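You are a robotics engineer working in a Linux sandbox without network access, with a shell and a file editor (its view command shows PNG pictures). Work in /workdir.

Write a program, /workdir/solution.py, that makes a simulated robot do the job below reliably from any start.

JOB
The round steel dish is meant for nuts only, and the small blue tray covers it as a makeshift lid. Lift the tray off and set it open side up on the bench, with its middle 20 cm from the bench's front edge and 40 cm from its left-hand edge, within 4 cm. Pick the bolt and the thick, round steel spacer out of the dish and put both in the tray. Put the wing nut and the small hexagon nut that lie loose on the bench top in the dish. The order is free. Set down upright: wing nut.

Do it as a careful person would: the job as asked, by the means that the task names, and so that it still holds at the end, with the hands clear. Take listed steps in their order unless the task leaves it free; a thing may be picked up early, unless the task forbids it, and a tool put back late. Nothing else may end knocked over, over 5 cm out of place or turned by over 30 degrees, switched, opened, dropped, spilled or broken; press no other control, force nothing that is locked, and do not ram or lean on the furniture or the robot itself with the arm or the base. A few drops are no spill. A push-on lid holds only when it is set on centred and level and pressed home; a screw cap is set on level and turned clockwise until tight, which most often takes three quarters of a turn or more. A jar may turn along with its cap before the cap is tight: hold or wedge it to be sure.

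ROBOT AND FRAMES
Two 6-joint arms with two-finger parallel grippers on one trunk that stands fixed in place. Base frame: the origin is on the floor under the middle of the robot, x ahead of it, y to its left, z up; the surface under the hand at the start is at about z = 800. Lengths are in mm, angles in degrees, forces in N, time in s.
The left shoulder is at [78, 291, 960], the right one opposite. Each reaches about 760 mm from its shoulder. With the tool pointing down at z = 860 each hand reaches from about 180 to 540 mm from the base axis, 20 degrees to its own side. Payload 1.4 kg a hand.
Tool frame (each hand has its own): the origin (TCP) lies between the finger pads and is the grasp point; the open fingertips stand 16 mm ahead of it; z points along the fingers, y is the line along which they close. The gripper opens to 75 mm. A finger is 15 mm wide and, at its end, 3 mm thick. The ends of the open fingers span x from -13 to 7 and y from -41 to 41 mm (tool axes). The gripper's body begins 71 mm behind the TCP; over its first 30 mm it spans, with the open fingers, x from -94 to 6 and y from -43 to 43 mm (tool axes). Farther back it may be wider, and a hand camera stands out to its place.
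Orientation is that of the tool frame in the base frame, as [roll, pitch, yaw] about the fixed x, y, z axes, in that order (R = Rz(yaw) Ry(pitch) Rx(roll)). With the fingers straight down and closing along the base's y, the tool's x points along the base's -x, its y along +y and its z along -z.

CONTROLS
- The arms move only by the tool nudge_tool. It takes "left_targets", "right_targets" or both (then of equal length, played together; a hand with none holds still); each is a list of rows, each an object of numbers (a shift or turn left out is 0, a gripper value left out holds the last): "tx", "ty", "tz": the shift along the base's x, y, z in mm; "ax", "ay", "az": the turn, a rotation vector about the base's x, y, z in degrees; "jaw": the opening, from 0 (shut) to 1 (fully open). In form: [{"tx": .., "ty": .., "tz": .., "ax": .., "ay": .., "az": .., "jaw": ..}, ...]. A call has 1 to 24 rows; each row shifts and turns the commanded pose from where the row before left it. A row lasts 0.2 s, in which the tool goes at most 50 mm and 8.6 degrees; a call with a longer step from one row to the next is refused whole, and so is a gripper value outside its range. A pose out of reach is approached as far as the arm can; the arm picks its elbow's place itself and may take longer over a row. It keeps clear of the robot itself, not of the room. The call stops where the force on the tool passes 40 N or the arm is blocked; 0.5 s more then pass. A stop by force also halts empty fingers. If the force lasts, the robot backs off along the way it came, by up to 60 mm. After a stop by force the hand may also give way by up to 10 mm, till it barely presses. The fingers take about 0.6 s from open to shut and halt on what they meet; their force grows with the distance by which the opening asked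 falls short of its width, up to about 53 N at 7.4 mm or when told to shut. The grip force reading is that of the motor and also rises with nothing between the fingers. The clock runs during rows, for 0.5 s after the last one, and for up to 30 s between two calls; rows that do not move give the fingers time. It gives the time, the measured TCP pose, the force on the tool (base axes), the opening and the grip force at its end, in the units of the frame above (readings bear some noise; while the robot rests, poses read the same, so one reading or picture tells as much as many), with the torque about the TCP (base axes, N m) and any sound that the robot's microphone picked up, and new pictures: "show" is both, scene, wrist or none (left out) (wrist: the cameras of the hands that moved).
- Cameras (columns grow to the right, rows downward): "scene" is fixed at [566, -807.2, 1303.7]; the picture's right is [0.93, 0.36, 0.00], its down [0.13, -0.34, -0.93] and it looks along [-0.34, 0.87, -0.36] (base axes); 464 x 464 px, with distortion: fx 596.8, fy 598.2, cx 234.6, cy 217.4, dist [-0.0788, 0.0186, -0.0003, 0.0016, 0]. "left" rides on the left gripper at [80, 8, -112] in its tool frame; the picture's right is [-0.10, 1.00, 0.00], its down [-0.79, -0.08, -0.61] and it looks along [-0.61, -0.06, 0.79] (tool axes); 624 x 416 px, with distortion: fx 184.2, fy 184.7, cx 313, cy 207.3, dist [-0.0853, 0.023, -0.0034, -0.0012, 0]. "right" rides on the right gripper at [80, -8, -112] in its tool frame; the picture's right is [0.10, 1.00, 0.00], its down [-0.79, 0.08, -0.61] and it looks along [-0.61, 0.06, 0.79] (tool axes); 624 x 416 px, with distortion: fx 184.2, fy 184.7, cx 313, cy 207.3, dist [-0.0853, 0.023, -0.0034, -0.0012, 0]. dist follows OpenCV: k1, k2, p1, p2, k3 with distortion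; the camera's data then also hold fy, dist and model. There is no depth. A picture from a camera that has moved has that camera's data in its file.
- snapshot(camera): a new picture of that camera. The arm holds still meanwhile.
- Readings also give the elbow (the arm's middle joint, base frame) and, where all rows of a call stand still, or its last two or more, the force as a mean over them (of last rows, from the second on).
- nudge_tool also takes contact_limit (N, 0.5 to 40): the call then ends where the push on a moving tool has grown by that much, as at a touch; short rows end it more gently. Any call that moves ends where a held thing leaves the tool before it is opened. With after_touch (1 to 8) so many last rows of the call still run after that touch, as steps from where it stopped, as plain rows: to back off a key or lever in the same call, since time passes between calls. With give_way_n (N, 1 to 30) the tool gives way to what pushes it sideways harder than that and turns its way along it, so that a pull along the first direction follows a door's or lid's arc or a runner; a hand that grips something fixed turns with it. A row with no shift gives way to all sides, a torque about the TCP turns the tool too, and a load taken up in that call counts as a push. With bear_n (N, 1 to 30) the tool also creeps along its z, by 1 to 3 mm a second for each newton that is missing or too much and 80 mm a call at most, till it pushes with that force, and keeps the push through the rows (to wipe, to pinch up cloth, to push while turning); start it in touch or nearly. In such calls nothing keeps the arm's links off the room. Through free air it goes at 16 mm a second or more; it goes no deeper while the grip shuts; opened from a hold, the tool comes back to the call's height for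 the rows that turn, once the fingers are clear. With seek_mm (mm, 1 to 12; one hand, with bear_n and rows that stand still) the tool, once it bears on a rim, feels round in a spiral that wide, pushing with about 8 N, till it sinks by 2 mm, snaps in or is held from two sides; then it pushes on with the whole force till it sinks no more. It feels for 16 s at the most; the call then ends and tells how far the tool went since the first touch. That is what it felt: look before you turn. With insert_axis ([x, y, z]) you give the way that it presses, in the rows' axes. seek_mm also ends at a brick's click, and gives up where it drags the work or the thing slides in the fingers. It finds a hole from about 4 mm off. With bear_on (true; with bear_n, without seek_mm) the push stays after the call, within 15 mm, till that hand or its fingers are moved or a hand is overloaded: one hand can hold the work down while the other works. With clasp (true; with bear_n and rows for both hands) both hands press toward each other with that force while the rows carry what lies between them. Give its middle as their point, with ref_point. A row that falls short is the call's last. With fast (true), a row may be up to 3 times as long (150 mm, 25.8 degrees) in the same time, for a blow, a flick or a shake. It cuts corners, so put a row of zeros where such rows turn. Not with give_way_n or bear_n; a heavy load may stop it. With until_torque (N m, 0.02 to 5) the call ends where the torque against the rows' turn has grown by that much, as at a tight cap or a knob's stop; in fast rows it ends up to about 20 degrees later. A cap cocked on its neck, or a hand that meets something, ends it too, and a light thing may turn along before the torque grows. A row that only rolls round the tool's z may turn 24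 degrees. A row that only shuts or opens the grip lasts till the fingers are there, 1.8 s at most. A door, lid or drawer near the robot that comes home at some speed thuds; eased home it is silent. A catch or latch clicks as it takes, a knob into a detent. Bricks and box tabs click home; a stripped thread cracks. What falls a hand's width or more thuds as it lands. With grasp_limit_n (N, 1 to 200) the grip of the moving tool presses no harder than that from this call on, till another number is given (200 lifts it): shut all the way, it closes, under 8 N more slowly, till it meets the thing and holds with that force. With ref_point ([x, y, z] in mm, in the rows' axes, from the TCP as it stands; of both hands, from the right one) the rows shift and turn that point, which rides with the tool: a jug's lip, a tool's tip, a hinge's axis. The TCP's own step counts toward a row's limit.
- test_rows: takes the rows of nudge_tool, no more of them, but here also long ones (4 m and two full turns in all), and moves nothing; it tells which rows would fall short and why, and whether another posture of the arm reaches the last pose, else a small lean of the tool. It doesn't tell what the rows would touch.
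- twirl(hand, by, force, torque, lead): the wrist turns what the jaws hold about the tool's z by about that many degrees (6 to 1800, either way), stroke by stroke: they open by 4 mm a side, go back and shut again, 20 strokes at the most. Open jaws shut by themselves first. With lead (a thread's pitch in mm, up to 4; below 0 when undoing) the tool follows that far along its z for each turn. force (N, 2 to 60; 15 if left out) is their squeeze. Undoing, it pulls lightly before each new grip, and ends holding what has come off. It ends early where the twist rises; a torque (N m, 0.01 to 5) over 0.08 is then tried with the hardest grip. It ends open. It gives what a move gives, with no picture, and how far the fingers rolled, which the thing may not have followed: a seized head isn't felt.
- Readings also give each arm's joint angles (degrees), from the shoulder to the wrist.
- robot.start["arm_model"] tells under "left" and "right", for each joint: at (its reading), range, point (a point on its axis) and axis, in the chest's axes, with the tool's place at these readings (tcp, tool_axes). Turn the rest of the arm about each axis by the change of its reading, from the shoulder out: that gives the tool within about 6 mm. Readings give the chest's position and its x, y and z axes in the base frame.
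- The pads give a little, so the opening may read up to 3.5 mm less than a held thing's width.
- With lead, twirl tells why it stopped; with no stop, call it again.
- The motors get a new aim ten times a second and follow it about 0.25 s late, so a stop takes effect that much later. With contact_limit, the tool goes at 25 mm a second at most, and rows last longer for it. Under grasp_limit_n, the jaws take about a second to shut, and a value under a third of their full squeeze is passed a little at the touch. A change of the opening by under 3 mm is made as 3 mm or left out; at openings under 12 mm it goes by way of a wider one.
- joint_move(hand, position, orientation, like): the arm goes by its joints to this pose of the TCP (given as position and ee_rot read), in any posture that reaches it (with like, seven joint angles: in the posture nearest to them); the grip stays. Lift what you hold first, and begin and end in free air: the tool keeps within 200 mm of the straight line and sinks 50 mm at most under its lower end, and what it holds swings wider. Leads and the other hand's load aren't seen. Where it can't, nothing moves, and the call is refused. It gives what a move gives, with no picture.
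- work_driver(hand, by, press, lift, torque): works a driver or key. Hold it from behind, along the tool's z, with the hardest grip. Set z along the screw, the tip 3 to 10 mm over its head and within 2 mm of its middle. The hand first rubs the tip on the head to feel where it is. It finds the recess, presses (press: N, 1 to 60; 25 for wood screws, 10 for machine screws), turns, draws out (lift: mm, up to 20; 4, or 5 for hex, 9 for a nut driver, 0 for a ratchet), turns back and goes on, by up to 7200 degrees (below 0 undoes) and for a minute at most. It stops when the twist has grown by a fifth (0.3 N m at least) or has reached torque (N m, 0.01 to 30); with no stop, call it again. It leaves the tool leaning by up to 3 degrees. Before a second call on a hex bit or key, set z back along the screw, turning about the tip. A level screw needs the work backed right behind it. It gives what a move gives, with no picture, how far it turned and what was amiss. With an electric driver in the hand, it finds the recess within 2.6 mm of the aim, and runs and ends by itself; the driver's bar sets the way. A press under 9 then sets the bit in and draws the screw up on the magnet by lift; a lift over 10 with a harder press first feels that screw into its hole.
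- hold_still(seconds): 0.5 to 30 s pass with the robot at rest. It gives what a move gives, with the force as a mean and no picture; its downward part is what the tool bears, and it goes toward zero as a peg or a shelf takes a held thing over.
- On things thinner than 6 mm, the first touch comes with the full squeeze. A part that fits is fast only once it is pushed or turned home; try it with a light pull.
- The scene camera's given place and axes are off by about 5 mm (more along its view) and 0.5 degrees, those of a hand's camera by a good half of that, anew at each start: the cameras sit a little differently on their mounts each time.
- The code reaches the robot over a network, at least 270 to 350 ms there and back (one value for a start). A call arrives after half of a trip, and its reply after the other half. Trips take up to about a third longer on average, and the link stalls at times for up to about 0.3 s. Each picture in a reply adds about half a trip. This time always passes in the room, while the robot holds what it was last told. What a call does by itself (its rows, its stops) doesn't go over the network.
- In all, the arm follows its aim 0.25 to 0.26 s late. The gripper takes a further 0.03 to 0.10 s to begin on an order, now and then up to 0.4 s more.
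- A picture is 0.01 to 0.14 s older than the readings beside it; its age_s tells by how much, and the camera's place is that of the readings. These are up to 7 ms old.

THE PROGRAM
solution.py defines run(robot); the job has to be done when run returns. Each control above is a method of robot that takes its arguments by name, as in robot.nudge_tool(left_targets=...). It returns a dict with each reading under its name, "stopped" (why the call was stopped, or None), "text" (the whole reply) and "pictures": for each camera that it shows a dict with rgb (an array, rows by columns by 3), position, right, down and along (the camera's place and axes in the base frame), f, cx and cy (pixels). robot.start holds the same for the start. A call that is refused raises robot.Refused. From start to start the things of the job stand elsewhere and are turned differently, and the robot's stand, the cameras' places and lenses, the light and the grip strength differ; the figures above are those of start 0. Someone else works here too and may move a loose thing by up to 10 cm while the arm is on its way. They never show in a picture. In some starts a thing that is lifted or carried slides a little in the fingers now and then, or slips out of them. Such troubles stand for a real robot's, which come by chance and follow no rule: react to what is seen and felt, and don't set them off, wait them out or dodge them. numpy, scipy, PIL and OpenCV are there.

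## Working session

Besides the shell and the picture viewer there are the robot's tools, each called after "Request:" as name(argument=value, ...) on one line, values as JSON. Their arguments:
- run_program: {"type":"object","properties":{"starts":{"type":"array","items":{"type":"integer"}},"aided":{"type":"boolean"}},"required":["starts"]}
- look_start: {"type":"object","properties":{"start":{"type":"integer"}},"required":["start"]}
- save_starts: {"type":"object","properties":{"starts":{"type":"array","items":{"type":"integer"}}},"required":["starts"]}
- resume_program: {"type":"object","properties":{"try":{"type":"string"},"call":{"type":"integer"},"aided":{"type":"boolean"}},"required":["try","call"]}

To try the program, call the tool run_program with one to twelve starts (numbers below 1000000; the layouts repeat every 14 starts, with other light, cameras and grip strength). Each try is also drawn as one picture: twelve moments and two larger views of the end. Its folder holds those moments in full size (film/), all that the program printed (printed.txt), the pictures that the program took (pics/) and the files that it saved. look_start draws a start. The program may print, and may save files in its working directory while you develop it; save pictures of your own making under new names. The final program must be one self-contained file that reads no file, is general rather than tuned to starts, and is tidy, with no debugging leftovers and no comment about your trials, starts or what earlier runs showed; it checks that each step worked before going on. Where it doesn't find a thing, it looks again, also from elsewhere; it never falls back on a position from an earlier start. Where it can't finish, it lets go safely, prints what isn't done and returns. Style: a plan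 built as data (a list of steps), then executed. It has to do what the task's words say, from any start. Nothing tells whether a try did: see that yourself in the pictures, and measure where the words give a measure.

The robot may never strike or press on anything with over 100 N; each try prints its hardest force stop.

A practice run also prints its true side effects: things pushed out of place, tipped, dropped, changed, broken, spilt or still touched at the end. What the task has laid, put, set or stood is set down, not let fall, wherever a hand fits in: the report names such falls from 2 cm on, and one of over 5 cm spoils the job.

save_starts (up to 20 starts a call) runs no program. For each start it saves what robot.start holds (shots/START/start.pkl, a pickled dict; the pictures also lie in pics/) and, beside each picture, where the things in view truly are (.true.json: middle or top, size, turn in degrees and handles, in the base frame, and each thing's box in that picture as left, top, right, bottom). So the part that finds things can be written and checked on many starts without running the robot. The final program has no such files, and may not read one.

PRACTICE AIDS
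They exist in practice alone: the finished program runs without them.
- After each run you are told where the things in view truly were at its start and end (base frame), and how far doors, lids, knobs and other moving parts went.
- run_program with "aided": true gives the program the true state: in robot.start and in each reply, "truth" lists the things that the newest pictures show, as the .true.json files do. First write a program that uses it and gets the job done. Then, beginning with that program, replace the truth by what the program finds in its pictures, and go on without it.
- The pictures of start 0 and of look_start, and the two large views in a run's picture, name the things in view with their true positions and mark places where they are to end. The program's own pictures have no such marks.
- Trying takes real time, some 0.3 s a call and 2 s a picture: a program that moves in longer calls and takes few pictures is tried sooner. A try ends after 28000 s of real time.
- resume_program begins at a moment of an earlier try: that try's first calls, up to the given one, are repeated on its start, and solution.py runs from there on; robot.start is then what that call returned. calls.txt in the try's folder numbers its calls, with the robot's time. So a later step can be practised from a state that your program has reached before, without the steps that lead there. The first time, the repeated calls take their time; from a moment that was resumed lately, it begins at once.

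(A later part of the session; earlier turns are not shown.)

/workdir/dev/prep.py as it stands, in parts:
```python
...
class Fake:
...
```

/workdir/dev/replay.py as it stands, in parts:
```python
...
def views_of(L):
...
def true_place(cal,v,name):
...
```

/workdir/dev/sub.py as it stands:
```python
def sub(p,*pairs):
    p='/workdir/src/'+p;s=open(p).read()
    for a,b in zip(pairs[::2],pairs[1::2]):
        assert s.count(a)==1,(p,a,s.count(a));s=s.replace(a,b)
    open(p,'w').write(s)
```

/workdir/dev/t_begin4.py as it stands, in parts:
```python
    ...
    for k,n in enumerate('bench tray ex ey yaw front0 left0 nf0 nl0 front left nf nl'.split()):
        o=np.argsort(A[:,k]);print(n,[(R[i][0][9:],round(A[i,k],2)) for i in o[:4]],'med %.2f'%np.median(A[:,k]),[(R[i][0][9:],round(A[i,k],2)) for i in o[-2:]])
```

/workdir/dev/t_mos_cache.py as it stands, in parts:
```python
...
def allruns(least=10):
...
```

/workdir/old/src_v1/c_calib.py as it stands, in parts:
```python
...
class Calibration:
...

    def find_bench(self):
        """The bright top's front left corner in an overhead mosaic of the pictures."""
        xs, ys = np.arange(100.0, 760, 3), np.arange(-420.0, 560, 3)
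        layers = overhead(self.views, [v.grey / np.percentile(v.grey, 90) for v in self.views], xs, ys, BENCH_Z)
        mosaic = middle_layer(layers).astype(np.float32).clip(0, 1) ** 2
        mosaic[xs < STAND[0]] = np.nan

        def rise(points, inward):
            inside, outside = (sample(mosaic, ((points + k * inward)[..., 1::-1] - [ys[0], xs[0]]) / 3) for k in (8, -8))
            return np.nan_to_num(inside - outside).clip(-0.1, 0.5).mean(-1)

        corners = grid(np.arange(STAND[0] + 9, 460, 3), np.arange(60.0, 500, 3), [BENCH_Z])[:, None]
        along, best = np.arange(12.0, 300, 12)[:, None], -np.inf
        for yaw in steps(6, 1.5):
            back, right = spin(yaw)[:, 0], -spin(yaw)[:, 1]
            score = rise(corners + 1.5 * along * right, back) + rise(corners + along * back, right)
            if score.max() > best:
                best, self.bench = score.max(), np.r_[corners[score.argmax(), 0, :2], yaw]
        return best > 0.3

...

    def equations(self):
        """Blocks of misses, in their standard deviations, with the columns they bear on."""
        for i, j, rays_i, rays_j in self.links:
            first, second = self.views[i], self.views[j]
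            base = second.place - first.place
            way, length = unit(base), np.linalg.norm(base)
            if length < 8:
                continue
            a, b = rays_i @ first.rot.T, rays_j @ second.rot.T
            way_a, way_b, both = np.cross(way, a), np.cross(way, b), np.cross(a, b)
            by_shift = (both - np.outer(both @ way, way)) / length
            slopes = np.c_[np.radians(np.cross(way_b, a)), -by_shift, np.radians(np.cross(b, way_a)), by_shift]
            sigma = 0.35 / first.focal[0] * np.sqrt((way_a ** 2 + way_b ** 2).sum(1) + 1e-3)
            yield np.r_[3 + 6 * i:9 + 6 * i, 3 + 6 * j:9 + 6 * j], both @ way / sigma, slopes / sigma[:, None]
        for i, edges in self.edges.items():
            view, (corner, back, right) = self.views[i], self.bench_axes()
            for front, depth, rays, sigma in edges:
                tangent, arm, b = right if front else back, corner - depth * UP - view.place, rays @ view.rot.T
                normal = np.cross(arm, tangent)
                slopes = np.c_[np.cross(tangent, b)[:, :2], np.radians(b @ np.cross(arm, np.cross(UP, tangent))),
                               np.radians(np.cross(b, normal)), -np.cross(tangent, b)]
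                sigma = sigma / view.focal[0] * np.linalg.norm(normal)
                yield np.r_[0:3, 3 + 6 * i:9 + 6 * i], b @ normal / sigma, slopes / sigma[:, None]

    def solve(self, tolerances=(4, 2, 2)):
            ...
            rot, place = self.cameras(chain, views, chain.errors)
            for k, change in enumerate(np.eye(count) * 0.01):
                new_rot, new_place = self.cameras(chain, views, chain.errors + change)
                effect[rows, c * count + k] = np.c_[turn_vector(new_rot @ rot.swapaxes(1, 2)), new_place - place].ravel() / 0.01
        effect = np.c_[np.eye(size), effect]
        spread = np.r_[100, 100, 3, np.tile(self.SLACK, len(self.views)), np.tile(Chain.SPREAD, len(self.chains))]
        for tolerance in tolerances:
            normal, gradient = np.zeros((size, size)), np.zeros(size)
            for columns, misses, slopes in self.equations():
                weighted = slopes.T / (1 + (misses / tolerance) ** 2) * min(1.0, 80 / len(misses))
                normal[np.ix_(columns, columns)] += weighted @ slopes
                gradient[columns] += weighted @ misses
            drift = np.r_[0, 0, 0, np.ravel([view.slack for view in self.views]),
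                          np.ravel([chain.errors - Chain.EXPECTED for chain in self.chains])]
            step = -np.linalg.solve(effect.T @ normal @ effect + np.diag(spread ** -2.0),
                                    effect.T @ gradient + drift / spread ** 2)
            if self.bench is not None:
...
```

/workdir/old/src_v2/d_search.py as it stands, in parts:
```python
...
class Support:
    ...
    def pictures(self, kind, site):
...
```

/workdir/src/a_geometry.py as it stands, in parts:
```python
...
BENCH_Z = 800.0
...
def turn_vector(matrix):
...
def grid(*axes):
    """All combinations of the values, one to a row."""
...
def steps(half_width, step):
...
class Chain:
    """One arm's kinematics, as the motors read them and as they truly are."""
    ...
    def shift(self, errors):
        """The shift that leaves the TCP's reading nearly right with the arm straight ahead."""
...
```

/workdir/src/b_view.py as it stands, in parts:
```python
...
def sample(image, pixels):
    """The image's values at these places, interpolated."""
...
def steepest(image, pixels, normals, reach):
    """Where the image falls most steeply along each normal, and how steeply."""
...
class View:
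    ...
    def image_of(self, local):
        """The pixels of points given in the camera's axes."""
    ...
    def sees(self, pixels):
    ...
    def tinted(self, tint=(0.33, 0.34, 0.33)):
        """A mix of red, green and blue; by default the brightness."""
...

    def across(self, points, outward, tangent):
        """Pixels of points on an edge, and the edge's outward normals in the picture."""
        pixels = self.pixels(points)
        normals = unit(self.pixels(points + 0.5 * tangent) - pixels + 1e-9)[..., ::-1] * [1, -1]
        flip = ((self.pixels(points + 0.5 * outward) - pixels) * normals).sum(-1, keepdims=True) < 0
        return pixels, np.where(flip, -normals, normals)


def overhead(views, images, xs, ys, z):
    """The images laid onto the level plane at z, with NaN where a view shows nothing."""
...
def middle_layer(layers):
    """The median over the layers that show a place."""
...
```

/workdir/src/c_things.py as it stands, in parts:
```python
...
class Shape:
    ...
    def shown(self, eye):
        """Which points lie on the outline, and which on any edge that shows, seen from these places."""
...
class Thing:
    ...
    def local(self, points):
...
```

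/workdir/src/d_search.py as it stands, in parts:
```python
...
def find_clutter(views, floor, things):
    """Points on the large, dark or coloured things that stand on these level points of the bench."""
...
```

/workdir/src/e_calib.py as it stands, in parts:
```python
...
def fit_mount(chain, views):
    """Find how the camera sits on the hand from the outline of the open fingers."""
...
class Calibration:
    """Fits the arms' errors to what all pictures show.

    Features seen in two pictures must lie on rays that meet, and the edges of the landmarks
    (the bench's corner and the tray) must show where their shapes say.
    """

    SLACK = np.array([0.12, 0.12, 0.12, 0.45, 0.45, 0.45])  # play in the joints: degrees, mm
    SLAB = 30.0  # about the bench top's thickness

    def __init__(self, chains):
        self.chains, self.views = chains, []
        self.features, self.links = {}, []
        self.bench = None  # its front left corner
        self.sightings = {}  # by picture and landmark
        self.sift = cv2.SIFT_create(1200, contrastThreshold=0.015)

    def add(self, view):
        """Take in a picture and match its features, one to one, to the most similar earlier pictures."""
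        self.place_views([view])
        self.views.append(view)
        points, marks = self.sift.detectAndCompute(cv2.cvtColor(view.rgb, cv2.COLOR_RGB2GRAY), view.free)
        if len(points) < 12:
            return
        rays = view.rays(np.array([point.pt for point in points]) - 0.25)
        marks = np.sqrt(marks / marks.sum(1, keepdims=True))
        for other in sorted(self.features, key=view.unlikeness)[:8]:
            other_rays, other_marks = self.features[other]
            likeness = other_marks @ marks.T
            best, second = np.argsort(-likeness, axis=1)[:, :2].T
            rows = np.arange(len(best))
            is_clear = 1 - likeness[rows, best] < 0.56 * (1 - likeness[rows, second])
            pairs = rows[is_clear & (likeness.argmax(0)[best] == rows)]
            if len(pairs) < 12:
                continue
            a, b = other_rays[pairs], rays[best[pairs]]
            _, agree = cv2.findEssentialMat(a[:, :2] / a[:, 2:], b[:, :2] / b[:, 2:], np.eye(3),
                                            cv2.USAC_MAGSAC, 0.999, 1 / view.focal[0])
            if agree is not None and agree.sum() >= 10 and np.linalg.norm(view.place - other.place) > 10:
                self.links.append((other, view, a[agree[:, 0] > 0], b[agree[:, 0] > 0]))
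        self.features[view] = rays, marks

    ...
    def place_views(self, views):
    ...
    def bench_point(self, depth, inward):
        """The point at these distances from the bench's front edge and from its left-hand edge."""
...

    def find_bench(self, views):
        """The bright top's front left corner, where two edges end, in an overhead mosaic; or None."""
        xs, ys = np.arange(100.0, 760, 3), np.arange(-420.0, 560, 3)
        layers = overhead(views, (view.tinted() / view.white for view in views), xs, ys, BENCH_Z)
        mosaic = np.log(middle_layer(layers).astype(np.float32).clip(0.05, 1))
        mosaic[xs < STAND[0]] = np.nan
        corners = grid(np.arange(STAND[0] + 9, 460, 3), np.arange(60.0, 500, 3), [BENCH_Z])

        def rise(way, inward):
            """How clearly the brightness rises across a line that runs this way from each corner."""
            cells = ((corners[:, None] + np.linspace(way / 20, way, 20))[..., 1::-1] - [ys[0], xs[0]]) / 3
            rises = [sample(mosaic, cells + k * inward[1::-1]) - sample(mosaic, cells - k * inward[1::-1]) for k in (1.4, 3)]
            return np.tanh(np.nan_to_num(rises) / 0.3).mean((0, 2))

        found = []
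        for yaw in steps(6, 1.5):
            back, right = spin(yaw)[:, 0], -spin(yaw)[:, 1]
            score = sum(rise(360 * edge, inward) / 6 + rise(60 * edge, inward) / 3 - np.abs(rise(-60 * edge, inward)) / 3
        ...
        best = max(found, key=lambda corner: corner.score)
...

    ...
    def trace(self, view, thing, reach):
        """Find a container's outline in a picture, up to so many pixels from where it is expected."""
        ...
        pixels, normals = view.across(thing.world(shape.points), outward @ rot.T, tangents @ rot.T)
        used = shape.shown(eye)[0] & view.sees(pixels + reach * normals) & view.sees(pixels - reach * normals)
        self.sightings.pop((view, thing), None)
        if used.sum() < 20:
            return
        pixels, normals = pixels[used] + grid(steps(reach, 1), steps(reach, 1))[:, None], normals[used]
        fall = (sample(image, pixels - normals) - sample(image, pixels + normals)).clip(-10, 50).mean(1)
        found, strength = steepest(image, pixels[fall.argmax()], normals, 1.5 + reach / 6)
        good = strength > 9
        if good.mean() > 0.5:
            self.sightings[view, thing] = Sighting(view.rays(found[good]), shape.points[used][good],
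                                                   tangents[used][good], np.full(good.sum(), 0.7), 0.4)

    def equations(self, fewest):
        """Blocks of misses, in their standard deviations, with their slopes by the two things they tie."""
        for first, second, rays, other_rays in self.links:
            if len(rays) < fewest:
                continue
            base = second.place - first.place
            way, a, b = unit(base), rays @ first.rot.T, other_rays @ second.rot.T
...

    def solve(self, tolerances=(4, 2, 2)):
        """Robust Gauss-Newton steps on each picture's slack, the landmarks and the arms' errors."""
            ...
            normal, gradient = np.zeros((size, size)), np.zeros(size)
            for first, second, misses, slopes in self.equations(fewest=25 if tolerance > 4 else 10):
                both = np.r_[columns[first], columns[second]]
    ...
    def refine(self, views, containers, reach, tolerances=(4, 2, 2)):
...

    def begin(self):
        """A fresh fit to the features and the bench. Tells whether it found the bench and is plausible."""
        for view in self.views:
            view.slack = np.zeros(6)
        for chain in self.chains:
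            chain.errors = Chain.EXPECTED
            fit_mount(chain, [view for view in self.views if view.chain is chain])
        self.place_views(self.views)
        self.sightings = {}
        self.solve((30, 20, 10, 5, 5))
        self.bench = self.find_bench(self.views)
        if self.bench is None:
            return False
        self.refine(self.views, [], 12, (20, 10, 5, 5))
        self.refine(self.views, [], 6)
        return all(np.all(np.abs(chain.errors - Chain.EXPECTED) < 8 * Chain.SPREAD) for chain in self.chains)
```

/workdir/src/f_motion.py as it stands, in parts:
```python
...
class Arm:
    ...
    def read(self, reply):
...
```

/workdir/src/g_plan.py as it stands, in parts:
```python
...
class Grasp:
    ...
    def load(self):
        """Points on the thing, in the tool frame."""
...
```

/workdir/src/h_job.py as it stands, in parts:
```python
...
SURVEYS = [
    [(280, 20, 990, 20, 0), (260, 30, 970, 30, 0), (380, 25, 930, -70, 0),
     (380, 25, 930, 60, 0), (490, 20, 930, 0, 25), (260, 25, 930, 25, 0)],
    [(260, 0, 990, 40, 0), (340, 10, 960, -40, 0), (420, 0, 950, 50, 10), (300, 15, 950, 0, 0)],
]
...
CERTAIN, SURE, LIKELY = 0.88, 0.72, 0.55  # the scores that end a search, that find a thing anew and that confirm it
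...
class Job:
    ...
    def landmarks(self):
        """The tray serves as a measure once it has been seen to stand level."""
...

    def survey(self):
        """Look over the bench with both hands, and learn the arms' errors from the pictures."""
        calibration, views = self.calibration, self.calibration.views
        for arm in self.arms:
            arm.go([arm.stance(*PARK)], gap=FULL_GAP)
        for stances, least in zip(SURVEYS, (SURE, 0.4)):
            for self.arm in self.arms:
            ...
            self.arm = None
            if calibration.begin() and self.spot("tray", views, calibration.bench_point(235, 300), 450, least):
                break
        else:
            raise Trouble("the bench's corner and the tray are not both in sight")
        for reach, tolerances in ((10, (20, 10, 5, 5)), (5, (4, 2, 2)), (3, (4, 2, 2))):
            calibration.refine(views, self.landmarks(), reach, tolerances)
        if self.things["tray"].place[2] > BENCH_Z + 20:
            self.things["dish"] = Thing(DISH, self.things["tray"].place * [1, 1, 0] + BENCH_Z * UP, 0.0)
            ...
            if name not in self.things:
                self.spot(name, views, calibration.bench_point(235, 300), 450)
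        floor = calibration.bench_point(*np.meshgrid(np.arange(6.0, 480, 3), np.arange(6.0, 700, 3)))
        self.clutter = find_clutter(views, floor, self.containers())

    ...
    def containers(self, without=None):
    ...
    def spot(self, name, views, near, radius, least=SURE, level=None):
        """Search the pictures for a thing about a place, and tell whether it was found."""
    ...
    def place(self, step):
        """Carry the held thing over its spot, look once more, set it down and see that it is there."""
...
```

View /workdir/view/sheet.png

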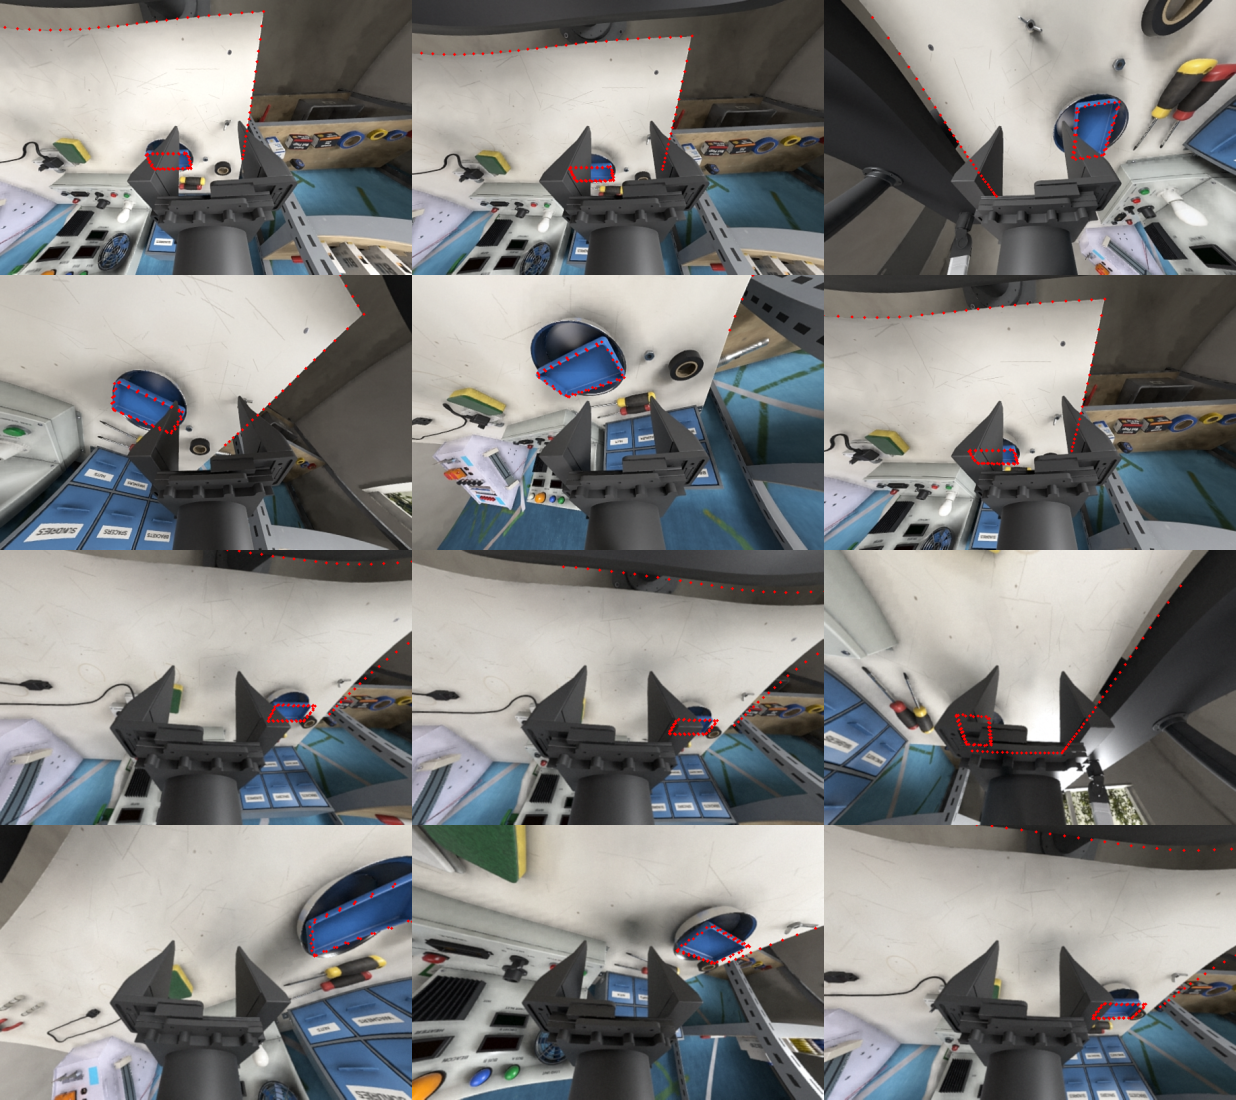

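```bash
cd /workdir/dev && export OMP_NUM_THREADS=1 OPENBLAS_NUM_THREADS=1 && cat > t_stereo.py <<'EOF'
from t_mos_cache import *
def feats(view,mode,scale,ct,n):
    gray=cv2.cvtColor(view.rgb, cv2.COLOR_RGB2GRAY);sift=cv2.SIFT_create(n,contrastThreshold=ct)
    if mode=='plain':
        pts,m=sift.detectAndCompute(gray,view.free);rays=view.rays(np.array([p.pt for p in pts])-.25)
    else:
        f=view.focal[0]*scale;half=np.array([1.3,1.05])*f
        def rays_of(p):
            p=(p-half)/(2*f);r2=(p**2).sum(-1,keepdims=True);return np.concatenate([2*p,1-r2],-1)/(1+r2)
        g=np.stack(np.meshgrid(np.arange(2*half[0]),np.arange(2*half[1])),-1)
        px=np.float32(view.image_of(rays_of(g)))
        im=cv2.remap(gray,px,None,cv2.INTER_CUBIC,borderMode=cv2.BORDER_REPLICATE);mask=cv2.remap(view.free,px,None,cv2.INTER_NEAREST)
        pts,m=sift.detectAndCompute(im,mask);rays=rays_of(np.array([p.pt for p in pts])-.25)
        if view.index==-1:cv2.imwrite('/workdir/view/sheet.png',im*mask)
    return rays,np.sqrt(m/m.sum(1,keepdims=True))
def links(sv,F,ratio=.56):
    out={}
    for j,view in enumerate(sv):
        rays,marks=F[j]
        for i in range(j):
            other_rays,other_marks=F[i]
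            likeness = other_marks @ marks.T
            best, second = np.argsort(-likeness, axis=1)[:, :2].T
            rows = np.arange(len(best))
            is_clear = 1 - likeness[rows, best] < ratio * (1 - likeness[rows, second])
            pairs = rows[is_clear & (likeness.argmax(0)[best] == rows)]
            if len(pairs) < 12:continue
            a, b = other_rays[pairs], rays[best[pairs]]
            _, agree = cv2.findEssentialMat(a[:, :2] / a[:, 2:], b[:, :2] / b[:, 2:], np.eye(3),cv2.USAC_MAGSAC, 0.999, 1 / view.focal[0])
            if agree is not None and agree.sum()>=10:out[i,j]=int(agree.sum())
    return out
if __name__=='__main__':
  for run in ('020_start82','015_start56','021_start86'):
    L=log(run);L=L[:[i for i,x in enumerate(L) if x[0]=='snapshot'][11]+1];ch,sv=views_of(L)
    for cfg in (('plain',1,.015,1200),('st',1.3,.015,1200),('st',1.8,.015,1500),('st',1.3,.006,2500),('st',1.8,.006,2500)):
        t=time.time();F=[feats(v,*cfg) for v in sv];l=links(sv,F)
        print(run,cfg,'nfeat',int(np.mean([len(f[0]) for f in F])),'links',len(l),'big',sum(v>=25 for v in l.values()),'per view',[max([n for k,n in l.items() if i in k],default=0) for i in range(12)],'%.1fs'%(time.time()-t))
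EOF
ls -d ../runs/*start56; python3 t_stereo.py
```

```text
../runs/015_start56
020_start82 ('plain', 1, 0.015, 1200) nfeat 724 links 16 big 6 per view [129, 138, 0, 0, 0, 138, 127, 127, 0, 0, 10, 65] 1.4s
020_start82 ('st', 1.3, 0.015, 1200) nfeat 597 links 29 big 6 per view [137, 137, 18, 16, 18, 124, 121, 121, 14, 18, 14, 56] 1.9s
020_start82 ('st', 1.8, 0.015, 1500) nfeat 845 links 29 big 7 per view [186, 186, 16, 16, 16, 185, 142, 142, 21, 21, 15, 100] 3.8s
020_start82 ('st', 1.3, 0.006, 2500) nfeat 1173 links 32 big 6 per view [167, 167, 20, 14, 20, 166, 146, 146, 14, 20, 14, 92] 3.4s
020_start82 ('st', 1.8, 0.006, 2500) nfeat 1568 links 36 big 10 per view [258, 258, 18, 19, 19, 240, 156, 156, 26, 26, 13, 109] 6.2s
015_start56 ('plain', 1, 0.015, 1200) nfeat 774 links 11 big 6 per view [127, 127, 12, 0, 12, 108, 129, 129, 0, 0, 0, 74] 1.4s
015_start56 ('st', 1.3, 0.015, 1200) nfeat 702 links 16 big 6 per view [122, 127, 17, 19, 17, 127, 108, 108, 13, 19, 12, 80] 1.9s
015_start56 ('st', 1.8, 0.015, 1500) nfeat 976 links 20 big 6 per view [192, 192, 19, 16, 19, 164, 129, 129, 14, 16, 14, 86] 3.8s
015_start56 ('st', 1.3, 0.006, 2500) nfeat 1400 links 22 big 6 per view [142, 142, 19, 18, 19, 137, 115, 115, 12, 18, 11, 81] 4.1s
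015_start56 ('st', 1.8, 0.006, 2500) nfeat 1612 links 26 big 6 per view [219, 219, 21, 19, 21, 208, 138, 138, 11, 19, 14, 89] 6.0s
021_start86 ('plain', 1, 0.015, 1200) nfeat 771 links 15 big 6 per view [103, 103, 0, 0, 10, 71, 140, 140, 0, 10, 10, 93] 1.5s
021_start86 ('st', 1.3, 0.015, 1200) nfeat 656 links 26 big 6 per view [90, 97, 12, 15, 12, 97, 134, 134, 19, 15, 20, 103] 2.0s
021_start86 ('st', 1.8, 0.015, 1500) nfeat 879 links 27 big 6 per view [108, 108, 12, 15, 12, 100, 179, 179, 22, 21, 21, 103] 3.5s
021_start86 ('st', 1.3, 0.006, 2500) nfeat 1530 links 26 big 6 per view [97, 109, 16, 15, 16, 109, 136, 136, 20, 15, 19, 116] 4.8s
021_start86 ('st', 1.8, 0.006, 2500) nfeat 1475 links 29 big 9 per view [105, 110, 19, 16, 19, 110, 180, 180, 27, 27, 27, 136] 5.9s
```

```bash
cd /workdir/dev && export OMP_NUM_THREADS=1 OPENBLAS_NUM_THREADS=1 && cat > surveys.py <<'EOF'
from t_mos_cache import *
def cache(run):
    p=f'/workdir/view/{run}.sv'
    if os.path.exists(p):return
    L=log(run);L=L[:[i for i,x in enumerate(L) if x[0]=='snapshot'][11]+1]
    L[0]=(L[0][0],L[0][1],{k:v for k,v in L[0][2].items() if k!='pictures'});pickle.dump(L,open(p,'wb'))
def survey(run):
    L=pickle.load(open(f'/workdir/view/{run}.sv','rb'));ch,sv=views_of(L);job=Job(Fake(L[0][2]));cal=job.calibration=Calibration(list(ch.values()));return job,cal,sv
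def cached_runs():return [os.path.basename(p)[:-3] for p in sorted(glob.glob('/workdir/view/*.sv'))]
if __name__=='__main__':
    with Pool(2) as P:P.map(cache,allruns(12),1)
EOF
python3 surveys.py; cp ../src/e_calib.py /tmp/e_calib_before.py; python3 - <<'EOF'
from sub import sub
sub('../src/e_calib.py',
'''        self.sift = cv2.SIFT_create(1200, contrastThreshold=0.015)
''','',
'''        points, marks = self.sift.detectAndCompute(cv2.cvtColor(view.rgb, cv2.COLOR_RGB2GRAY), view.free)
        if len(points) < 12:
            return
        rays = view.rays(np.array([point.pt for point in points]) - 0.25)
        marks = np.sqrt(marks / marks.sum(1, keepdims=True))
''','''        rays, marks = view.features()
        if len(rays) < 12:
            return
''')
sub('../src/b_view.py',
'''    def across(self, points''','''    def features(self):
        """Rays to the picture's features and their looks, in a projection that keeps shapes as the camera turns."""
        middle, scale = np.array([420, 340]), 640

        def rays_at(cells):
            flat = (cells - middle) / scale
            square = (flat ** 2).sum(-1, keepdims=True)
            return np.concatenate([2 * flat, 1 - square], -1) / (1 + square)

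        pixels = np.float32(self.image_of(rays_at(np.dstack(np.meshgrid(*map(np.arange, 2 * middle))))))
        image = cv2.remap(np.uint8(self.rgb.mean(2)), pixels, None, cv2.INTER_CUBIC, borderMode=cv2.BORDER_REPLICATE)
        points, marks = cv2.SIFT_create(1800, contrastThreshold=0.008).detectAndCompute(image, sample(self.free, pixels))
        marks = np.reshape(marks if points else [], (-1, 128))
        return rays_at(np.reshape([point.pt for point in points], (-1, 2)) - 0.25), np.sqrt(marks / marks.sum(1, keepdims=True))

    def across(self, points''')
EOF
cat > t_stage.py <<'EOF'
from surveys import *
E0=Chain.EXPECTED.copy()
def links_cached(run,cal,sv):
    p=f'/workdir/view/{run}.lnk'
    if not os.path.exists(p):
        for v in sv:cal.add(v)
        pickle.dump([(sv.index(a),sv.index(b),x,y) for a,b,x,y in cal.links],open(p,'wb'))
    cal.views=list(sv);cal.links=[(sv[a],sv[b],x,y) for a,b,x,y in pickle.load(open(p,'rb'))];cal.place_views(sv)
def quality(cal):
    return [sum(int((abs(m)<2).sum()) for a,b,m,_ in cal.equations(999) if a.chain is c and (b is cal.bench)==bench) for c in cal.chains for bench in (True,False)]
def one(run):
    job,cal,sv=survey(run);links_cached(run,cal,sv)
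    for c in cal.chains:fit_mount(c,[v for v in sv if v.chain is c])
    cal.place_views(sv);pose0=[(v.rot,v.place) for v in sv]
    cal.solve((30,20,10,5,5));pose1=[(v.rot,v.place) for v in sv]
    if not cal.begin():return run,None
    if not job.spot('tray',sv,cal.bench_point(235,300),450,.3):return run,None
    for reach,tol in((10,(20,10,5,5)),(5,(4,2,2)),(3,(4,2,2))):cal.refine(sv,job.landmarks(),reach,tol)
    ang=lambda P:[max(np.linalg.norm(turn_vector(r@v.rot.T)) for (r,_),v in zip(P,sv) if v.chain is c) for c in cal.chains]
    ls=[(len(m),np.median(abs(m))) for a,b,m,_ in cal.equations(10) if b in sv]
    return run,[*ang(pose0),*ang(pose1),*quality(cal),cal.bench.yaw,len(ls),sum(m>3 for n,m in ls),max([n for n,m in ls if m>3],default=0)]
if __name__=='__main__':
    with Pool(2) as P:R=P.map(one,cached_runs(),1)
    print('failed',[r[0] for r in R if r[1] is None]);R=[r for r in R if r[1]];A=np.array([r[1] for r in R])
    for k,n in enumerate('a0L a0R a1L a1R BL TL BR TR yaw links bad badn'.split()):
        o=np.argsort(A[:,k]);print(n,[(R[i][0][9:],float(round(A[i,k],1))) for i in o[:4]],'med %.2f'%np.median(A[:,k]),[(R[i][0][9:],float(round(A[i,k],1))) for i in o[-5:]])
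EOF
rm -f ../view/*.lnk; time python3 t_stage.py
```

```text
failed []
a0L [('35', 1.4), ('77', 1.5), ('63', 1.5), ('29', 1.7)] med 3.32 [('58', 6.4), ('66', 7.5), ('52', 7.6), ('38', 7.7), ('80', 7.9)]
a0R [('52', 1.6), ('80', 1.7), ('66', 1.7), ('38', 1.8)] med 3.61 [('35', 6.5), ('91', 6.6), ('49', 6.7), ('63', 6.8), ('77', 6.8)]
a1L [('77', 0.5), ('35', 0.6), ('63', 0.7), ('60', 0.8)] med 1.36 [('67', 3.3), ('66', 3.4), ('87', 3.6), ('86', 3.7), ('73', 4.9)]
a1R [('63', 0.6), ('59', 0.7), ('35', 0.7), ('33', 0.7)] med 1.28 [('38', 3.1), ('57', 3.2), ('39', 3.6), ('87', 5.6), ('80', 12.2)]
BL [('48', 133.0), ('84', 143.0), ('90', 171.0), ('42', 173.0)] med 330.00 [('57', 396.0), ('43', 401.0), ('85', 404.0), ('29', 405.0), ('71', 408.0)]
TL [('64', 287.0), ('92', 290.0), ('50', 291.0), ('61', 301.0)] med 416.00 [('46', 461.0), ('74', 465.0), ('29', 480.0), ('88', 483.0), ('85', 493.0)]
BR [('84', 136.0), ('42', 157.0), ('48', 192.0), ('90', 203.0)] med 368.00 [('49', 411.0), ('43', 414.0), ('57', 418.0), ('66', 418.0), ('52', 437.0)]
TR [('80', 41.0), ('67', 207.0), ('64', 214.0), ('41', 217.0)] med 319.50 [('86', 387.0), ('32', 392.0), ('59', 397.0), ('71', 400.0), ('34', 407.0)]
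yaw [('28', -0.6), ('56', -0.5), ('42', -0.5), ('84', -0.5)] med -0.08 [('47', 0.1), ('71', 0.1), ('50', 0.2), ('43', 0.2), ('57', 0.2)]
links [('66', 18.0), ('56', 19.0), ('77', 21.0), ('90', 21.0)] med 28.00 [('36', 34.0), ('87', 35.0), ('43', 35.0), ('29', 36.0), ('70', 38.0)]
bad [('29', 0.0), ('30', 0.0), ('32', 0.0), ('37', 0.0)] med 1.00 [('48', 3.0), ('28', 3.0), ('34', 3.0), ('67', 4.0), ('31', 5.0)]
badn [('29', 0.0), ('30', 0.0), ('32', 0.0), ('37', 0.0)] med 10.00 [('61', 13.0), ('31', 14.0), ('68', 15.0), ('91', 15.0), ('79', 16.0)]
real	3m51.898s
user	7m18.185s
sys	0m21.128s
```

```bash
cd /workdir/dev && export OMP_NUM_THREADS=1 OPENBLAS_NUM_THREADS=1 && cat > t_stage2.py <<'EOF'
from t_stage import *
def one(run):
    job,cal,sv=survey(run);links_cached(run,cal,sv)
    for c in cal.chains:fit_mount(c,[v for v in sv if v.chain is c])
    links=cal.links;eq=Calibration.equations;res=[]
    def reset():
        for v in sv:v.slack=np.zeros(6)
        for c in cal.chains:c.errors=E0
        cal.place_views(sv);cal.sightings={}
    for few,tols in ((25,(30,20,10,5,5)),(10,(30,20,10,5,5)),(10,(40,30,20,12,8,5,4,3,2)),(13,(40,30,20,12,8,5,4,3,2))):
        reset();cal.equations=lambda fewest,few=few:eq(cal,few);cal.solve(tols);res.append([(v.rot,v.place) for v in sv])
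    del cal.equations
    cal.bench=cal.find_bench(sv);cal.refine(sv,[],12,(20,10,5,5));cal.refine(sv,[],6)
    job.spot('tray',sv,cal.bench_point(235,300),450,.3)
    for reach,tol in((10,(20,10,5,5)),(5,(4,2,2)),(3,(4,2,2))):cal.refine(sv,job.landmarks(),reach,tol)
    ang=lambda P:max(np.linalg.norm(turn_vector(r@v.rot.T)) for (r,_),v in zip(P,sv))
    pos=lambda P:max(np.linalg.norm(p-v.place) for (r,p),v in zip(P,sv))
    return run,[*map(ang,res),*map(pos,res),*quality(cal),cal.bench.yaw]
if __name__=='__main__':
    with Pool(2) as P:R=P.map(one,cached_runs(),1)
    A=np.array([r[1] for r in R])
    for k,n in enumerate('a0 a1 a2 a3 p0 p1 p2 p3 BL TL BR TR yaw'.split()):
        o=np.argsort(A[:,k]);print(n,[(R[i][0][9:],float(round(A[i,k],1))) for i in o[:3]],'med %.2f'%np.median(A[:,k]),[(R[i][0][9:],float(round(A[i,k],1))) for i in o[-5:]])
EOF
time python3 t_stage2.py
```

```text
a0 [('35', 0.7), ('63', 0.7), ('44', 1.0)] med 1.50 [('86', 3.7), ('67', 3.8), ('73', 4.9), ('87', 5.6), ('80', 12.2)]
a1 [('92', 0.7), ('62', 0.7), ('70', 0.8)] med 1.89 [('58', 4.0), ('28', 4.4), ('75', 4.5), ('76', 5.0), ('67', 5.6)]
a2 [('87', 0.3), ('89', 0.4), ('30', 0.4)] med 1.21 [('71', 2.9), ('68', 3.0), ('35', 3.3), ('58', 3.5), ('67', 3.9)]
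a3 [('63', 0.4), ('62', 0.5), ('61', 0.6)] med 1.47 [('41', 3.3), ('58', 3.6), ('71', 4.0), ('67', 6.0), ('48', 8.0)]
p0 [('33', 2.2), ('92', 2.3), ('30', 2.6)] med 6.33 [('39', 19.4), ('51', 21.6), ('93', 22.4), ('86', 28.3), ('80', 28.5)]
p1 [('92', 3.3), ('62', 3.7), ('84', 4.4)] med 11.04 [('67', 21.4), ('28', 21.7), ('91', 22.5), ('83', 25.0), ('76', 27.8)]
p2 [('92', 1.7), ('29', 2.6), ('59', 2.6)] med 6.60 [('40', 14.5), ('91', 15.1), ('45', 16.1), ('58', 16.8), ('71', 29.7)]
p3 [('44', 2.5), ('81', 2.5), ('85', 2.6)] med 8.03 [('51', 18.6), ('41', 23.4), ('48', 27.9), ('71', 29.5), ('67', 30.7)]
BL [('84', 143.0), ('48', 161.0), ('42', 172.0)] med 330.00 [('57', 396.0), ('43', 401.0), ('85', 404.0), ('29', 405.0), ('71', 408.0)]
TL [('67', 0.0), ('64', 287.0), ('92', 290.0)] med 418.00 [('46', 462.0), ('74', 476.0), ('29', 481.0), ('88', 484.0), ('85', 494.0)]
BR [('84', 136.0), ('42', 146.0), ('67', 186.0)] med 370.00 [('80', 413.0), ('43', 414.0), ('57', 418.0), ('66', 418.0), ('52', 437.0)]
TR [('67', 0.0), ('64', 213.0), ('41', 216.0)] med 325.50 [('29', 382.0), ('59', 399.0), ('86', 400.0), ('71', 403.0), ('34', 408.0)]
yaw [('67', -2.0), ('28', -0.6), ('42', -0.5)] med -0.11 [('47', 0.1), ('36', 0.1), ('50', 0.2), ('43', 0.2), ('57', 0.2)]
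real	1m47.344s
user	3m29.112s
sys	0m1.436s
```

```bash
cd /workdir/dev && export OMP_NUM_THREADS=1 OPENBLAS_NUM_THREADS=1 && python3 - <<'EOF'
from sub import sub
sub('../src/e_calib.py',
'''        used = shape.shown(eye)[0] & view.sees(pixels + reach * normals) & view.sees(pixels - reach * normals)
        self.sightings.pop((view, thing), None)
        if used.sum() < 20:
            return
        pixels, normals = pixels[used] + grid(steps(reach, 1), steps(reach, 1))[:, None], normals[used]
        fall = (sample(image, pixels - normals) - sample(image, pixels + normals)).clip(-10, 50).mean(1)
        found, strength = steepest(image, pixels[fall.argmax()], normals, 1.5 + reach / 6)
        good = strength > 9
        if good.mean() > 0.5:
''','''        used = shape.shown(eye)[0]
        pixels, normals = pixels[used] + grid(steps(reach, 1), steps(reach, 1))[:, None], normals[used]
        seen = view.sees(pixels + 3 * normals) & view.sees(pixels - 3 * normals)
        fall = (sample(image, pixels - normals) - sample(image, pixels + normals)).clip(-10, 50) * seen
        best = fall.sum(1).argmax()
        found, strength = steepest(image, pixels[best], normals, 1.5 + reach / 8)
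        good = (strength > 9) & seen[best]
        self.sightings.pop((view, thing), None)
        if good.sum() > max(12 + 2 * reach, seen[best].sum() / 2):
''',
"self.equations(fewest=25 if tolerance > 4 else 10)","self.equations(self.FEW if tolerance > 4 else 10)",
"    SLAB = 30.0","    FEW = 10\n    SLAB = 30.0")
EOF
cat > t_pipe.py <<'EOF'
from t_stage import *
LONG=(40,30,20,12,8,5,4,3,2)
def tray(job,cal,sv):
    job.things={};return job.spot('tray',sv,cal.bench_point(235,300),450,.2) and job.things['tray']
def finish(cal,sv,t,seq):
    for reach,tol in seq:cal.refine(sv,[t],reach,tol)
    return t.score
END=((10,(20,10,5,5)),(5,(4,2,2)),(3,(4,2,2)))
def wide(cal,sv,t):
    cal.sightings={}
    for v in sv:cal.trace(v,t,24)
    cal.solve((30,20,10,5,3))
def P0(job,cal,sv):
    cal.FEW=25;cal.solve((30,20,10,5,5));cal.bench=cal.find_bench(sv);cal.refine(sv,[],12,(20,10,5,5));cal.refine(sv,[],6);return finish(cal,sv,tray(job,cal,sv),END)
def P1(job,cal,sv):
    cal.FEW=10;cal.solve(LONG);cal.bench=cal.find_bench(sv);cal.refine(sv,[],12,(20,10,5,5));cal.refine(sv,[],6);return finish(cal,sv,tray(job,cal,sv),END)
def P2(job,cal,sv):
    cal.FEW=10;cal.solve(LONG);cal.bench=cal.find_bench(sv);t=tray(job,cal,sv);wide(cal,sv,t);cal.bench=cal.find_bench(sv);return finish(cal,sv,t,END)
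def P3(job,cal,sv):
    cal.FEW=10;cal.solve(LONG);cal.bench=cal.find_bench(sv);cal.refine(sv,[],12,(20,10,5,5));cal.refine(sv,[],6);t=tray(job,cal,sv);wide(cal,sv,t);cal.bench=cal.find_bench(sv);return finish(cal,sv,t,END)
def trial(run,seeds,pipes):
    job,cal,sv=survey(run);links_cached(run,cal,sv);q0=[v.q for v in sv];out=[];links=list(cal.links)
    for c in cal.chains:fit_mount(c,[v for v in sv if v.chain is c])
    def go(P):
        for v in sv:v.slack=np.zeros(6)
        for c in cal.chains:c.errors=E0
        cal.place_views(sv);cal.sightings={};cal.links=list(links)
        try:s=P(job,cal,sv)
        except (AttributeError,np.linalg.LinAlgError):return [0]*6
        return [*quality(cal),s,np.linalg.norm((job.things['tray'].place-true_place(cal,sv[-1],'tray')[0]))]
    p=f'/workdir/view/{run}.gold'
    if not os.path.exists(p):
        r=go(P1);pickle.dump((r,[c.errors for c in cal.chains]),open(p,'wb'))
    gold,E=pickle.load(open(p,'rb'))
    for seed in seeds:
        rng=np.random.default_rng([seed,int(run.split('start')[1])]);d={c:(e[:6]-E0[:6]-rng.normal(size=6)*Chain.SPREAD[:6]*1.1)*(seed>0) for c,e in zip(cal.chains,E)}
        for v,q in zip(sv,q0):v.q=q+d[v.chain]
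        out.append([go(P) for P in pipes])
    return run,gold,out
def main(seeds,pipes):
    with Pool(2) as P:R=P.starmap(trial,[(r,seeds,pipes) for r in cached_runs()],1)
    print('gold min',np.min([r[1] for r in R],0),'max err',max(r[1][5] for r in R))
    for k,p in enumerate(pipes):
        bad=[(r[0][9:],s,(np.array(o[k][:4])/r[1][:4]).round(1).tolist(),round(float(o[k][4]),2),int(o[k][5])) for r in R for s,o in zip(seeds,r[2]) if min(np.array(o[k][:4])/r[1][:4])<.8 or o[k][5]>8]
        print(p.__name__,len(bad),'of',len(R)*len(seeds),bad[:14],'tray score pct',np.percentile([o[k][4] for r in R for o in r[2]],[1,5,25,50]))
if __name__=='__main__':main([1],[P0,P1,P2,P3])
EOF
rm -f ../view/*.gold; time python3 t_pipe.py
```

```text
gold min [142.   264.   132.   179.     0.5    0.06] max err 4.855362908750639
P0 6 of 66 [('38', 1, [1.0, 1.0, 0.7, 0.0], 1.05, 3), ('48', 1, [0.8, 1.0, 1.0, 1.0], 0.86, 1), ('56', 1, [1.0, 1.0, 0.6, 1.0], 1.26, 2), ('66', 1, [1.0, 0.0, 0.3, 1.0], 0.71, 7), ('67', 1, [1.0, 1.0, 0.8, 0.1], 0.79, 2), ('72', 1, [1.0, 1.0, 0.3, 0.0], 0.8, 2)] tray score pct [0.63 0.78 1.   1.12]
P1 2 of 66 [('70', 1, [0.7, 1.0, 0.4, 1.0], 1.14, 1), ('84', 1, [1.3, 1.0, 0.9, 1.0], 1.32, 25)] tray score pct [0.66 0.73 1.01 1.14]
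P2 1 of 66 [('31', 1, [0.3, 1.0, 0.3, 1.0], 0.48, 47)] tray score pct [0.42 0.52 0.78 0.96]
P3 1 of 66 [('84', 1, [1.3, 1.0, 0.9, 1.0], 1.32, 25)] tray score pct [0.66 0.73 1.01 1.14]
real	8m47.443s
user	17m10.105s
sys	0m7.036s
```

```bash
cd /workdir/dev && export OMP_NUM_THREADS=1 OPENBLAS_NUM_THREADS=1 && cat > t_dbg.py <<'EOF'
from t_pipe import *
def D(job,cal,sv):
    def rep(tag,t=None):print(tag,cal.bench.place.round(),round(cal.bench.yaw,1),round(cal.bench.score,2),quality(cal),t and (t.place.round(),round(t.score,2),cal.bench.local(t.place).round()))
    cal.FEW=10;cal.solve(LONG);cal.bench=cal.find_bench(sv);rep('find');cal.refine(sv,[],12,(20,10,5,5));rep(12);cal.refine(sv,[],6);t=tray(job,cal,sv);rep(6,t);wide(cal,sv,t);cal.bench=cal.find_bench(sv);rep('wide',t)
    xs, ys = np.arange(100.0, 460, 1), np.arange(-220.0, 420, 1)
    m=middle_layer(overhead(sv,(v.tinted()/v.white for v in sv),xs,ys,800));cv2.imwrite('/workdir/view/sheet.png',np.nan_to_num(m)[::-1,::-1]*230)
    for reach,tol in END:cal.refine(sv,[t],reach,tol);rep(reach,t)
    return t.score
print(trial('021_start84',[1],[D]))
EOF
python3 t_dbg.py
```

```text
find [201. 300. 800.] -3.0 0.74 [0, 0, 0, 0] None
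12 [192. 302. 800.] -1.8 0.74 [171, 0, 106, 0] None
6 [190. 301. 800.] -1.6 0.74 [175, 0, 118, 0] (array([373.,  53., 842.]), np.float64(1.32), array([ 190., -242.,   42.]))
wide [201. 300. 800.] -3.0 0.74 [0, 441, 0, 282] (array([373.,  54., 842.]), np.float64(1.32), array([ 185., -237.,   42.]))
10 [191. 298. 800.] -1.7 0.74 [171, 444, 113, 275] (array([372.,  54., 842.]), np.float64(1.32), array([ 188., -238.,   42.]))
5 [190. 298. 800.] -1.6 0.74 [175, 440, 120, 273] (array([372.,  54., 842.]), np.float64(1.32), array([ 189., -239.,   42.]))
3 [190. 298. 800.] -1.6 0.74 [179, 449, 122, 269] (array([372.,  54., 842.]), np.float64(1.32), array([ 189., -239.,   42.]))
('021_start84', [142, 448, 139, 265, np.float64(1.3225866620160789), np.float64(1.0837986141005267)], [[[179, 449, 122, 269, np.float64(1.318799415979096), np.float64(25.95095095497392)]]])[ WARN:0@4.126] global loadsave.cpp:1063 imwrite_ Unsupported depth image for selected encoder is fallbacked to CV_8U.
```

View /workdir/view/sheet.png

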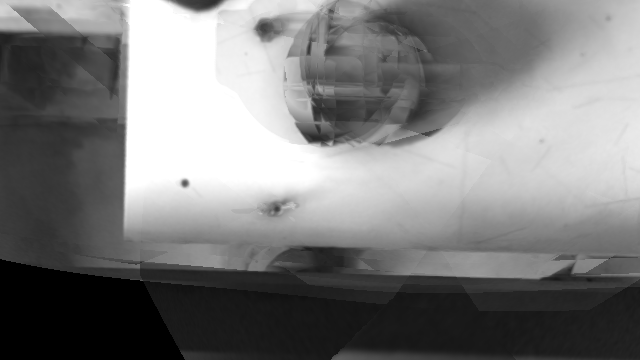

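```bash
cd /workdir/dev && export OMP_NUM_THREADS=1 OPENBLAS_NUM_THREADS=1 && python3 - <<'EOF'
from sub import sub
s=open('../src/e_calib.py').read()
a=s.index("    def begin(self):")
s=s[:a]+'''    def begin(self):
        """A fresh, rough fit to the features and the bench. Tells whether it found the bench."""
        for view in self.views:
            view.slack = np.zeros(6)
        for chain in self.chains:
            chain.errors = Chain.EXPECTED
            fit_mount(chain, [view for view in self.views if view.chain is chain])
        self.place_views(self.views)
        self.sightings = {}
        self.solve((40, 30, 20, 12, 8, 5, 4, 3, 2))
        self.bench = self.find_bench()
        if self.bench:
            self.refine(self.views, [], 12, (20, 10, 5, 5))
            self.refine(self.views, [], 6)
        return self.bench is not None

    def anchor(self, container):
        """Fit to a container, whose outline is less easily mistaken than an edge, and find the bench anew."""
        self.sightings = {}
        for view in self.views:
            self.trace(view, container, 24)
        self.solve((30, 20, 10, 5, 3))
        self.sightings = {}
        self.bench = self.find_bench()
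        return self.bench is not None

    def is_sound(self, container):
        """Whether both arms' errors are plausible and both hands' pictures show the landmarks where they should."""
        return all(np.all(np.abs(chain.errors - Chain.EXPECTED) < 8 * Chain.SPREAD)
                   and sum(view.chain is chain and thing is landmark for view, thing in self.sightings) >= least
                   for chain in self.chains for landmark, least in ((self.bench, 4), (container, 2)))


'''
open('../src/e_calib.py','w').write(s)
sub('../src/e_calib.py',
"self.equations(self.FEW if tolerance > 4 else 10)","self.equations()",
"    FEW = 10\n","",
"    def equations(self, fewest):","    def equations(self):",
"""            if len(rays) < fewest:
                continue
""","",
"    def find_bench(self, views):","    def find_bench(self):",
"layers = overhead(views, (view.tinted() / view.white for view in views), xs, ys, BENCH_Z)","layers = overhead(self.views, (view.tinted() / view.white for view in self.views), xs, ys, BENCH_Z)")
sub('../src/h_job.py',
'''    def survey(self):
        """Look over the bench with both hands, and learn the arms' errors from the pictures."""
''','''    def spot_anywhere(self, name, least=SURE):
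        self.things.pop(name, None)
        return self.spot(name, self.calibration.views, self.calibration.bench_point(235, 300), 450, least)

    def calibrate(self, least):
        """Learn the arms' errors from all pictures so far, and tell whether that worked."""
        calibration = self.calibration
        if not (calibration.begin() and self.spot_anywhere("tray", 0.35)
                and calibration.anchor(self.things["tray"]) and self.spot_anywhere("tray", least)):
            return False
        for reach, tolerances in ((6, (10, 5, 4)), (4, (4, 2, 2)), (3, (4, 2, 2))):
            calibration.refine(calibration.views, self.landmarks(), reach, tolerances)
        return calibration.is_sound(self.things["tray"])

    def survey(self):
        """Look over the bench with both hands, and find what lies on it."""
''',
"zip(SURVEYS, (SURE, 0.4))","zip(SURVEYS, (SURE, LIKELY))",
'''            if calibration.begin() and self.spot("tray", views, calibration.bench_point(235, 300), 450, least):
''','''            if self.calibrate(least):
''',
'''        for reach, tolerances in ((10, (20, 10, 5, 5)), (5, (4, 2, 2)), (3, (4, 2, 2))):
            calibration.refine(views, self.landmarks(), reach, tolerances)
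''','',
'''                self.spot(name, views, calibration.bench_point(235, 300), 450)
''','''                self.spot_anywhere(name)
''',
"        calibration, views = self.calibration, self.calibration.views\n","        calibration = self.calibration\n",
"find_clutter(views, floor, self.containers())","find_clutter(calibration.views, floor, self.containers())")
EOF
sed -i 's/cal.equations(999) if a.chain is c and (b is cal.bench)==bench/cal.equations() if a.chain is c and not isinstance(b,View) and (b is cal.bench)==bench/' t_stage.py
cat > t_pipe2.py <<'EOF'
from t_stage import *
import replay
def trial(run,seeds):
    job,cal,sv=survey(run);links_cached(run,cal,sv);q0=[v.q for v in sv];out=[]
    for c in cal.chains:fit_mount(c,[v for v in sv if v.chain is c])
    replay.fit_mount=lambda *a:None
    gold,E=pickle.load(open(f'/workdir/view/{run}.gold','rb'));base={c:(c.points,c.tcp) for c in cal.chains}
    for seed in seeds:
        rng=np.random.default_rng([seed,int(run.split('start')[1])]);d={c:(e[:6]-E0[:6]-rng.normal(size=6)*Chain.SPREAD[:6]*1.1)*(seed>0) for c,e in zip(cal.chains,E)}
        for v,q in zip(sv,q0):v.q=q+d[v.chain]
        for c,e in zip(cal.chains,E):
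            c.points,c.tcp=base[c];e2=e.copy();e2[:6]-=d[c];D=c.shift(e2)-c.shift(e);c.points,c.tcp=c.points-D,c.tcp-D
        job.things={};ok=job.calibrate(SURE);t=job.things.get('tray')
        n=[sum(v.chain is c and th is l for v,th in cal.sightings) for c in cal.chains for l in (cal.bench,t)]
        out.append([*quality(cal),t.score if t else 0,np.linalg.norm(t.place-true_place(cal,sv[-1],'tray')[0]) if t else 99,ok,*n])
    replay.fit_mount=FM
    return run,gold,out
FM=fit_mount
if __name__=='__main__':
    seeds=list(map(int,sys.argv[1:]))
    with Pool(2) as P:R=P.starmap(trial,[(r,seeds) for r in cached_runs()],1)
    bad=[(r[0][9:],s,(np.array(o[:4])/r[1][:4]).round(1).tolist(),round(float(o[4]),2),int(o[5]),o[6:]) for r in R for s,o in zip(seeds,r[2]) if min(np.array(o[:4])/r[1][:4])<.8 or o[5]>6 or not o[6]]
    A=np.array([o for r in R for o in r[2]],float)
    print(len(bad),'of',len(A),*bad,sep='\n');print('tray score pct',np.percentile(A[:,4],[0,1,5,25,50]),'err',np.percentile(A[:,5],[50,95,100]),'min views',A[:,7:].min(0))
EOF
time python3 t_pipe2.py 0 1
```

```text
6
of
132
('38', 0, [1.0, 1.0, 1.0, 0.8], 1.21, 1, [True, 6, 5, 6, 4])
('31', 0, [1.0, 1.0, 0.8, 1.0], 1.23, 1, [False, 6, 6, 4, 5])
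('31', 1, [1.0, 1.0, 0.8, 1.0], 1.2, 1, [False, 6, 6, 4, 5])
('71', 0, [0.0, 0.0, 0.0, 0.0], 0.0, 99, [False, 0, 0, 0, 0])
('71', 1, [0.0, 0.0, 0.0, 0.0], 0.0, 99, [False, 0, 0, 0, 0])
('84', 1, [0.7, 1.0, 0.7, 1.0], 1.33, 9, [True, 5, 5, 4, 3])
tray score pct [0.   0.24 0.88 1.1  1.21] err [ 1.56  4.05 99.  ] min views [0. 0. 0. 0.]
real	5m40.152s
user	11m11.397s
sys	0m3.281s
```

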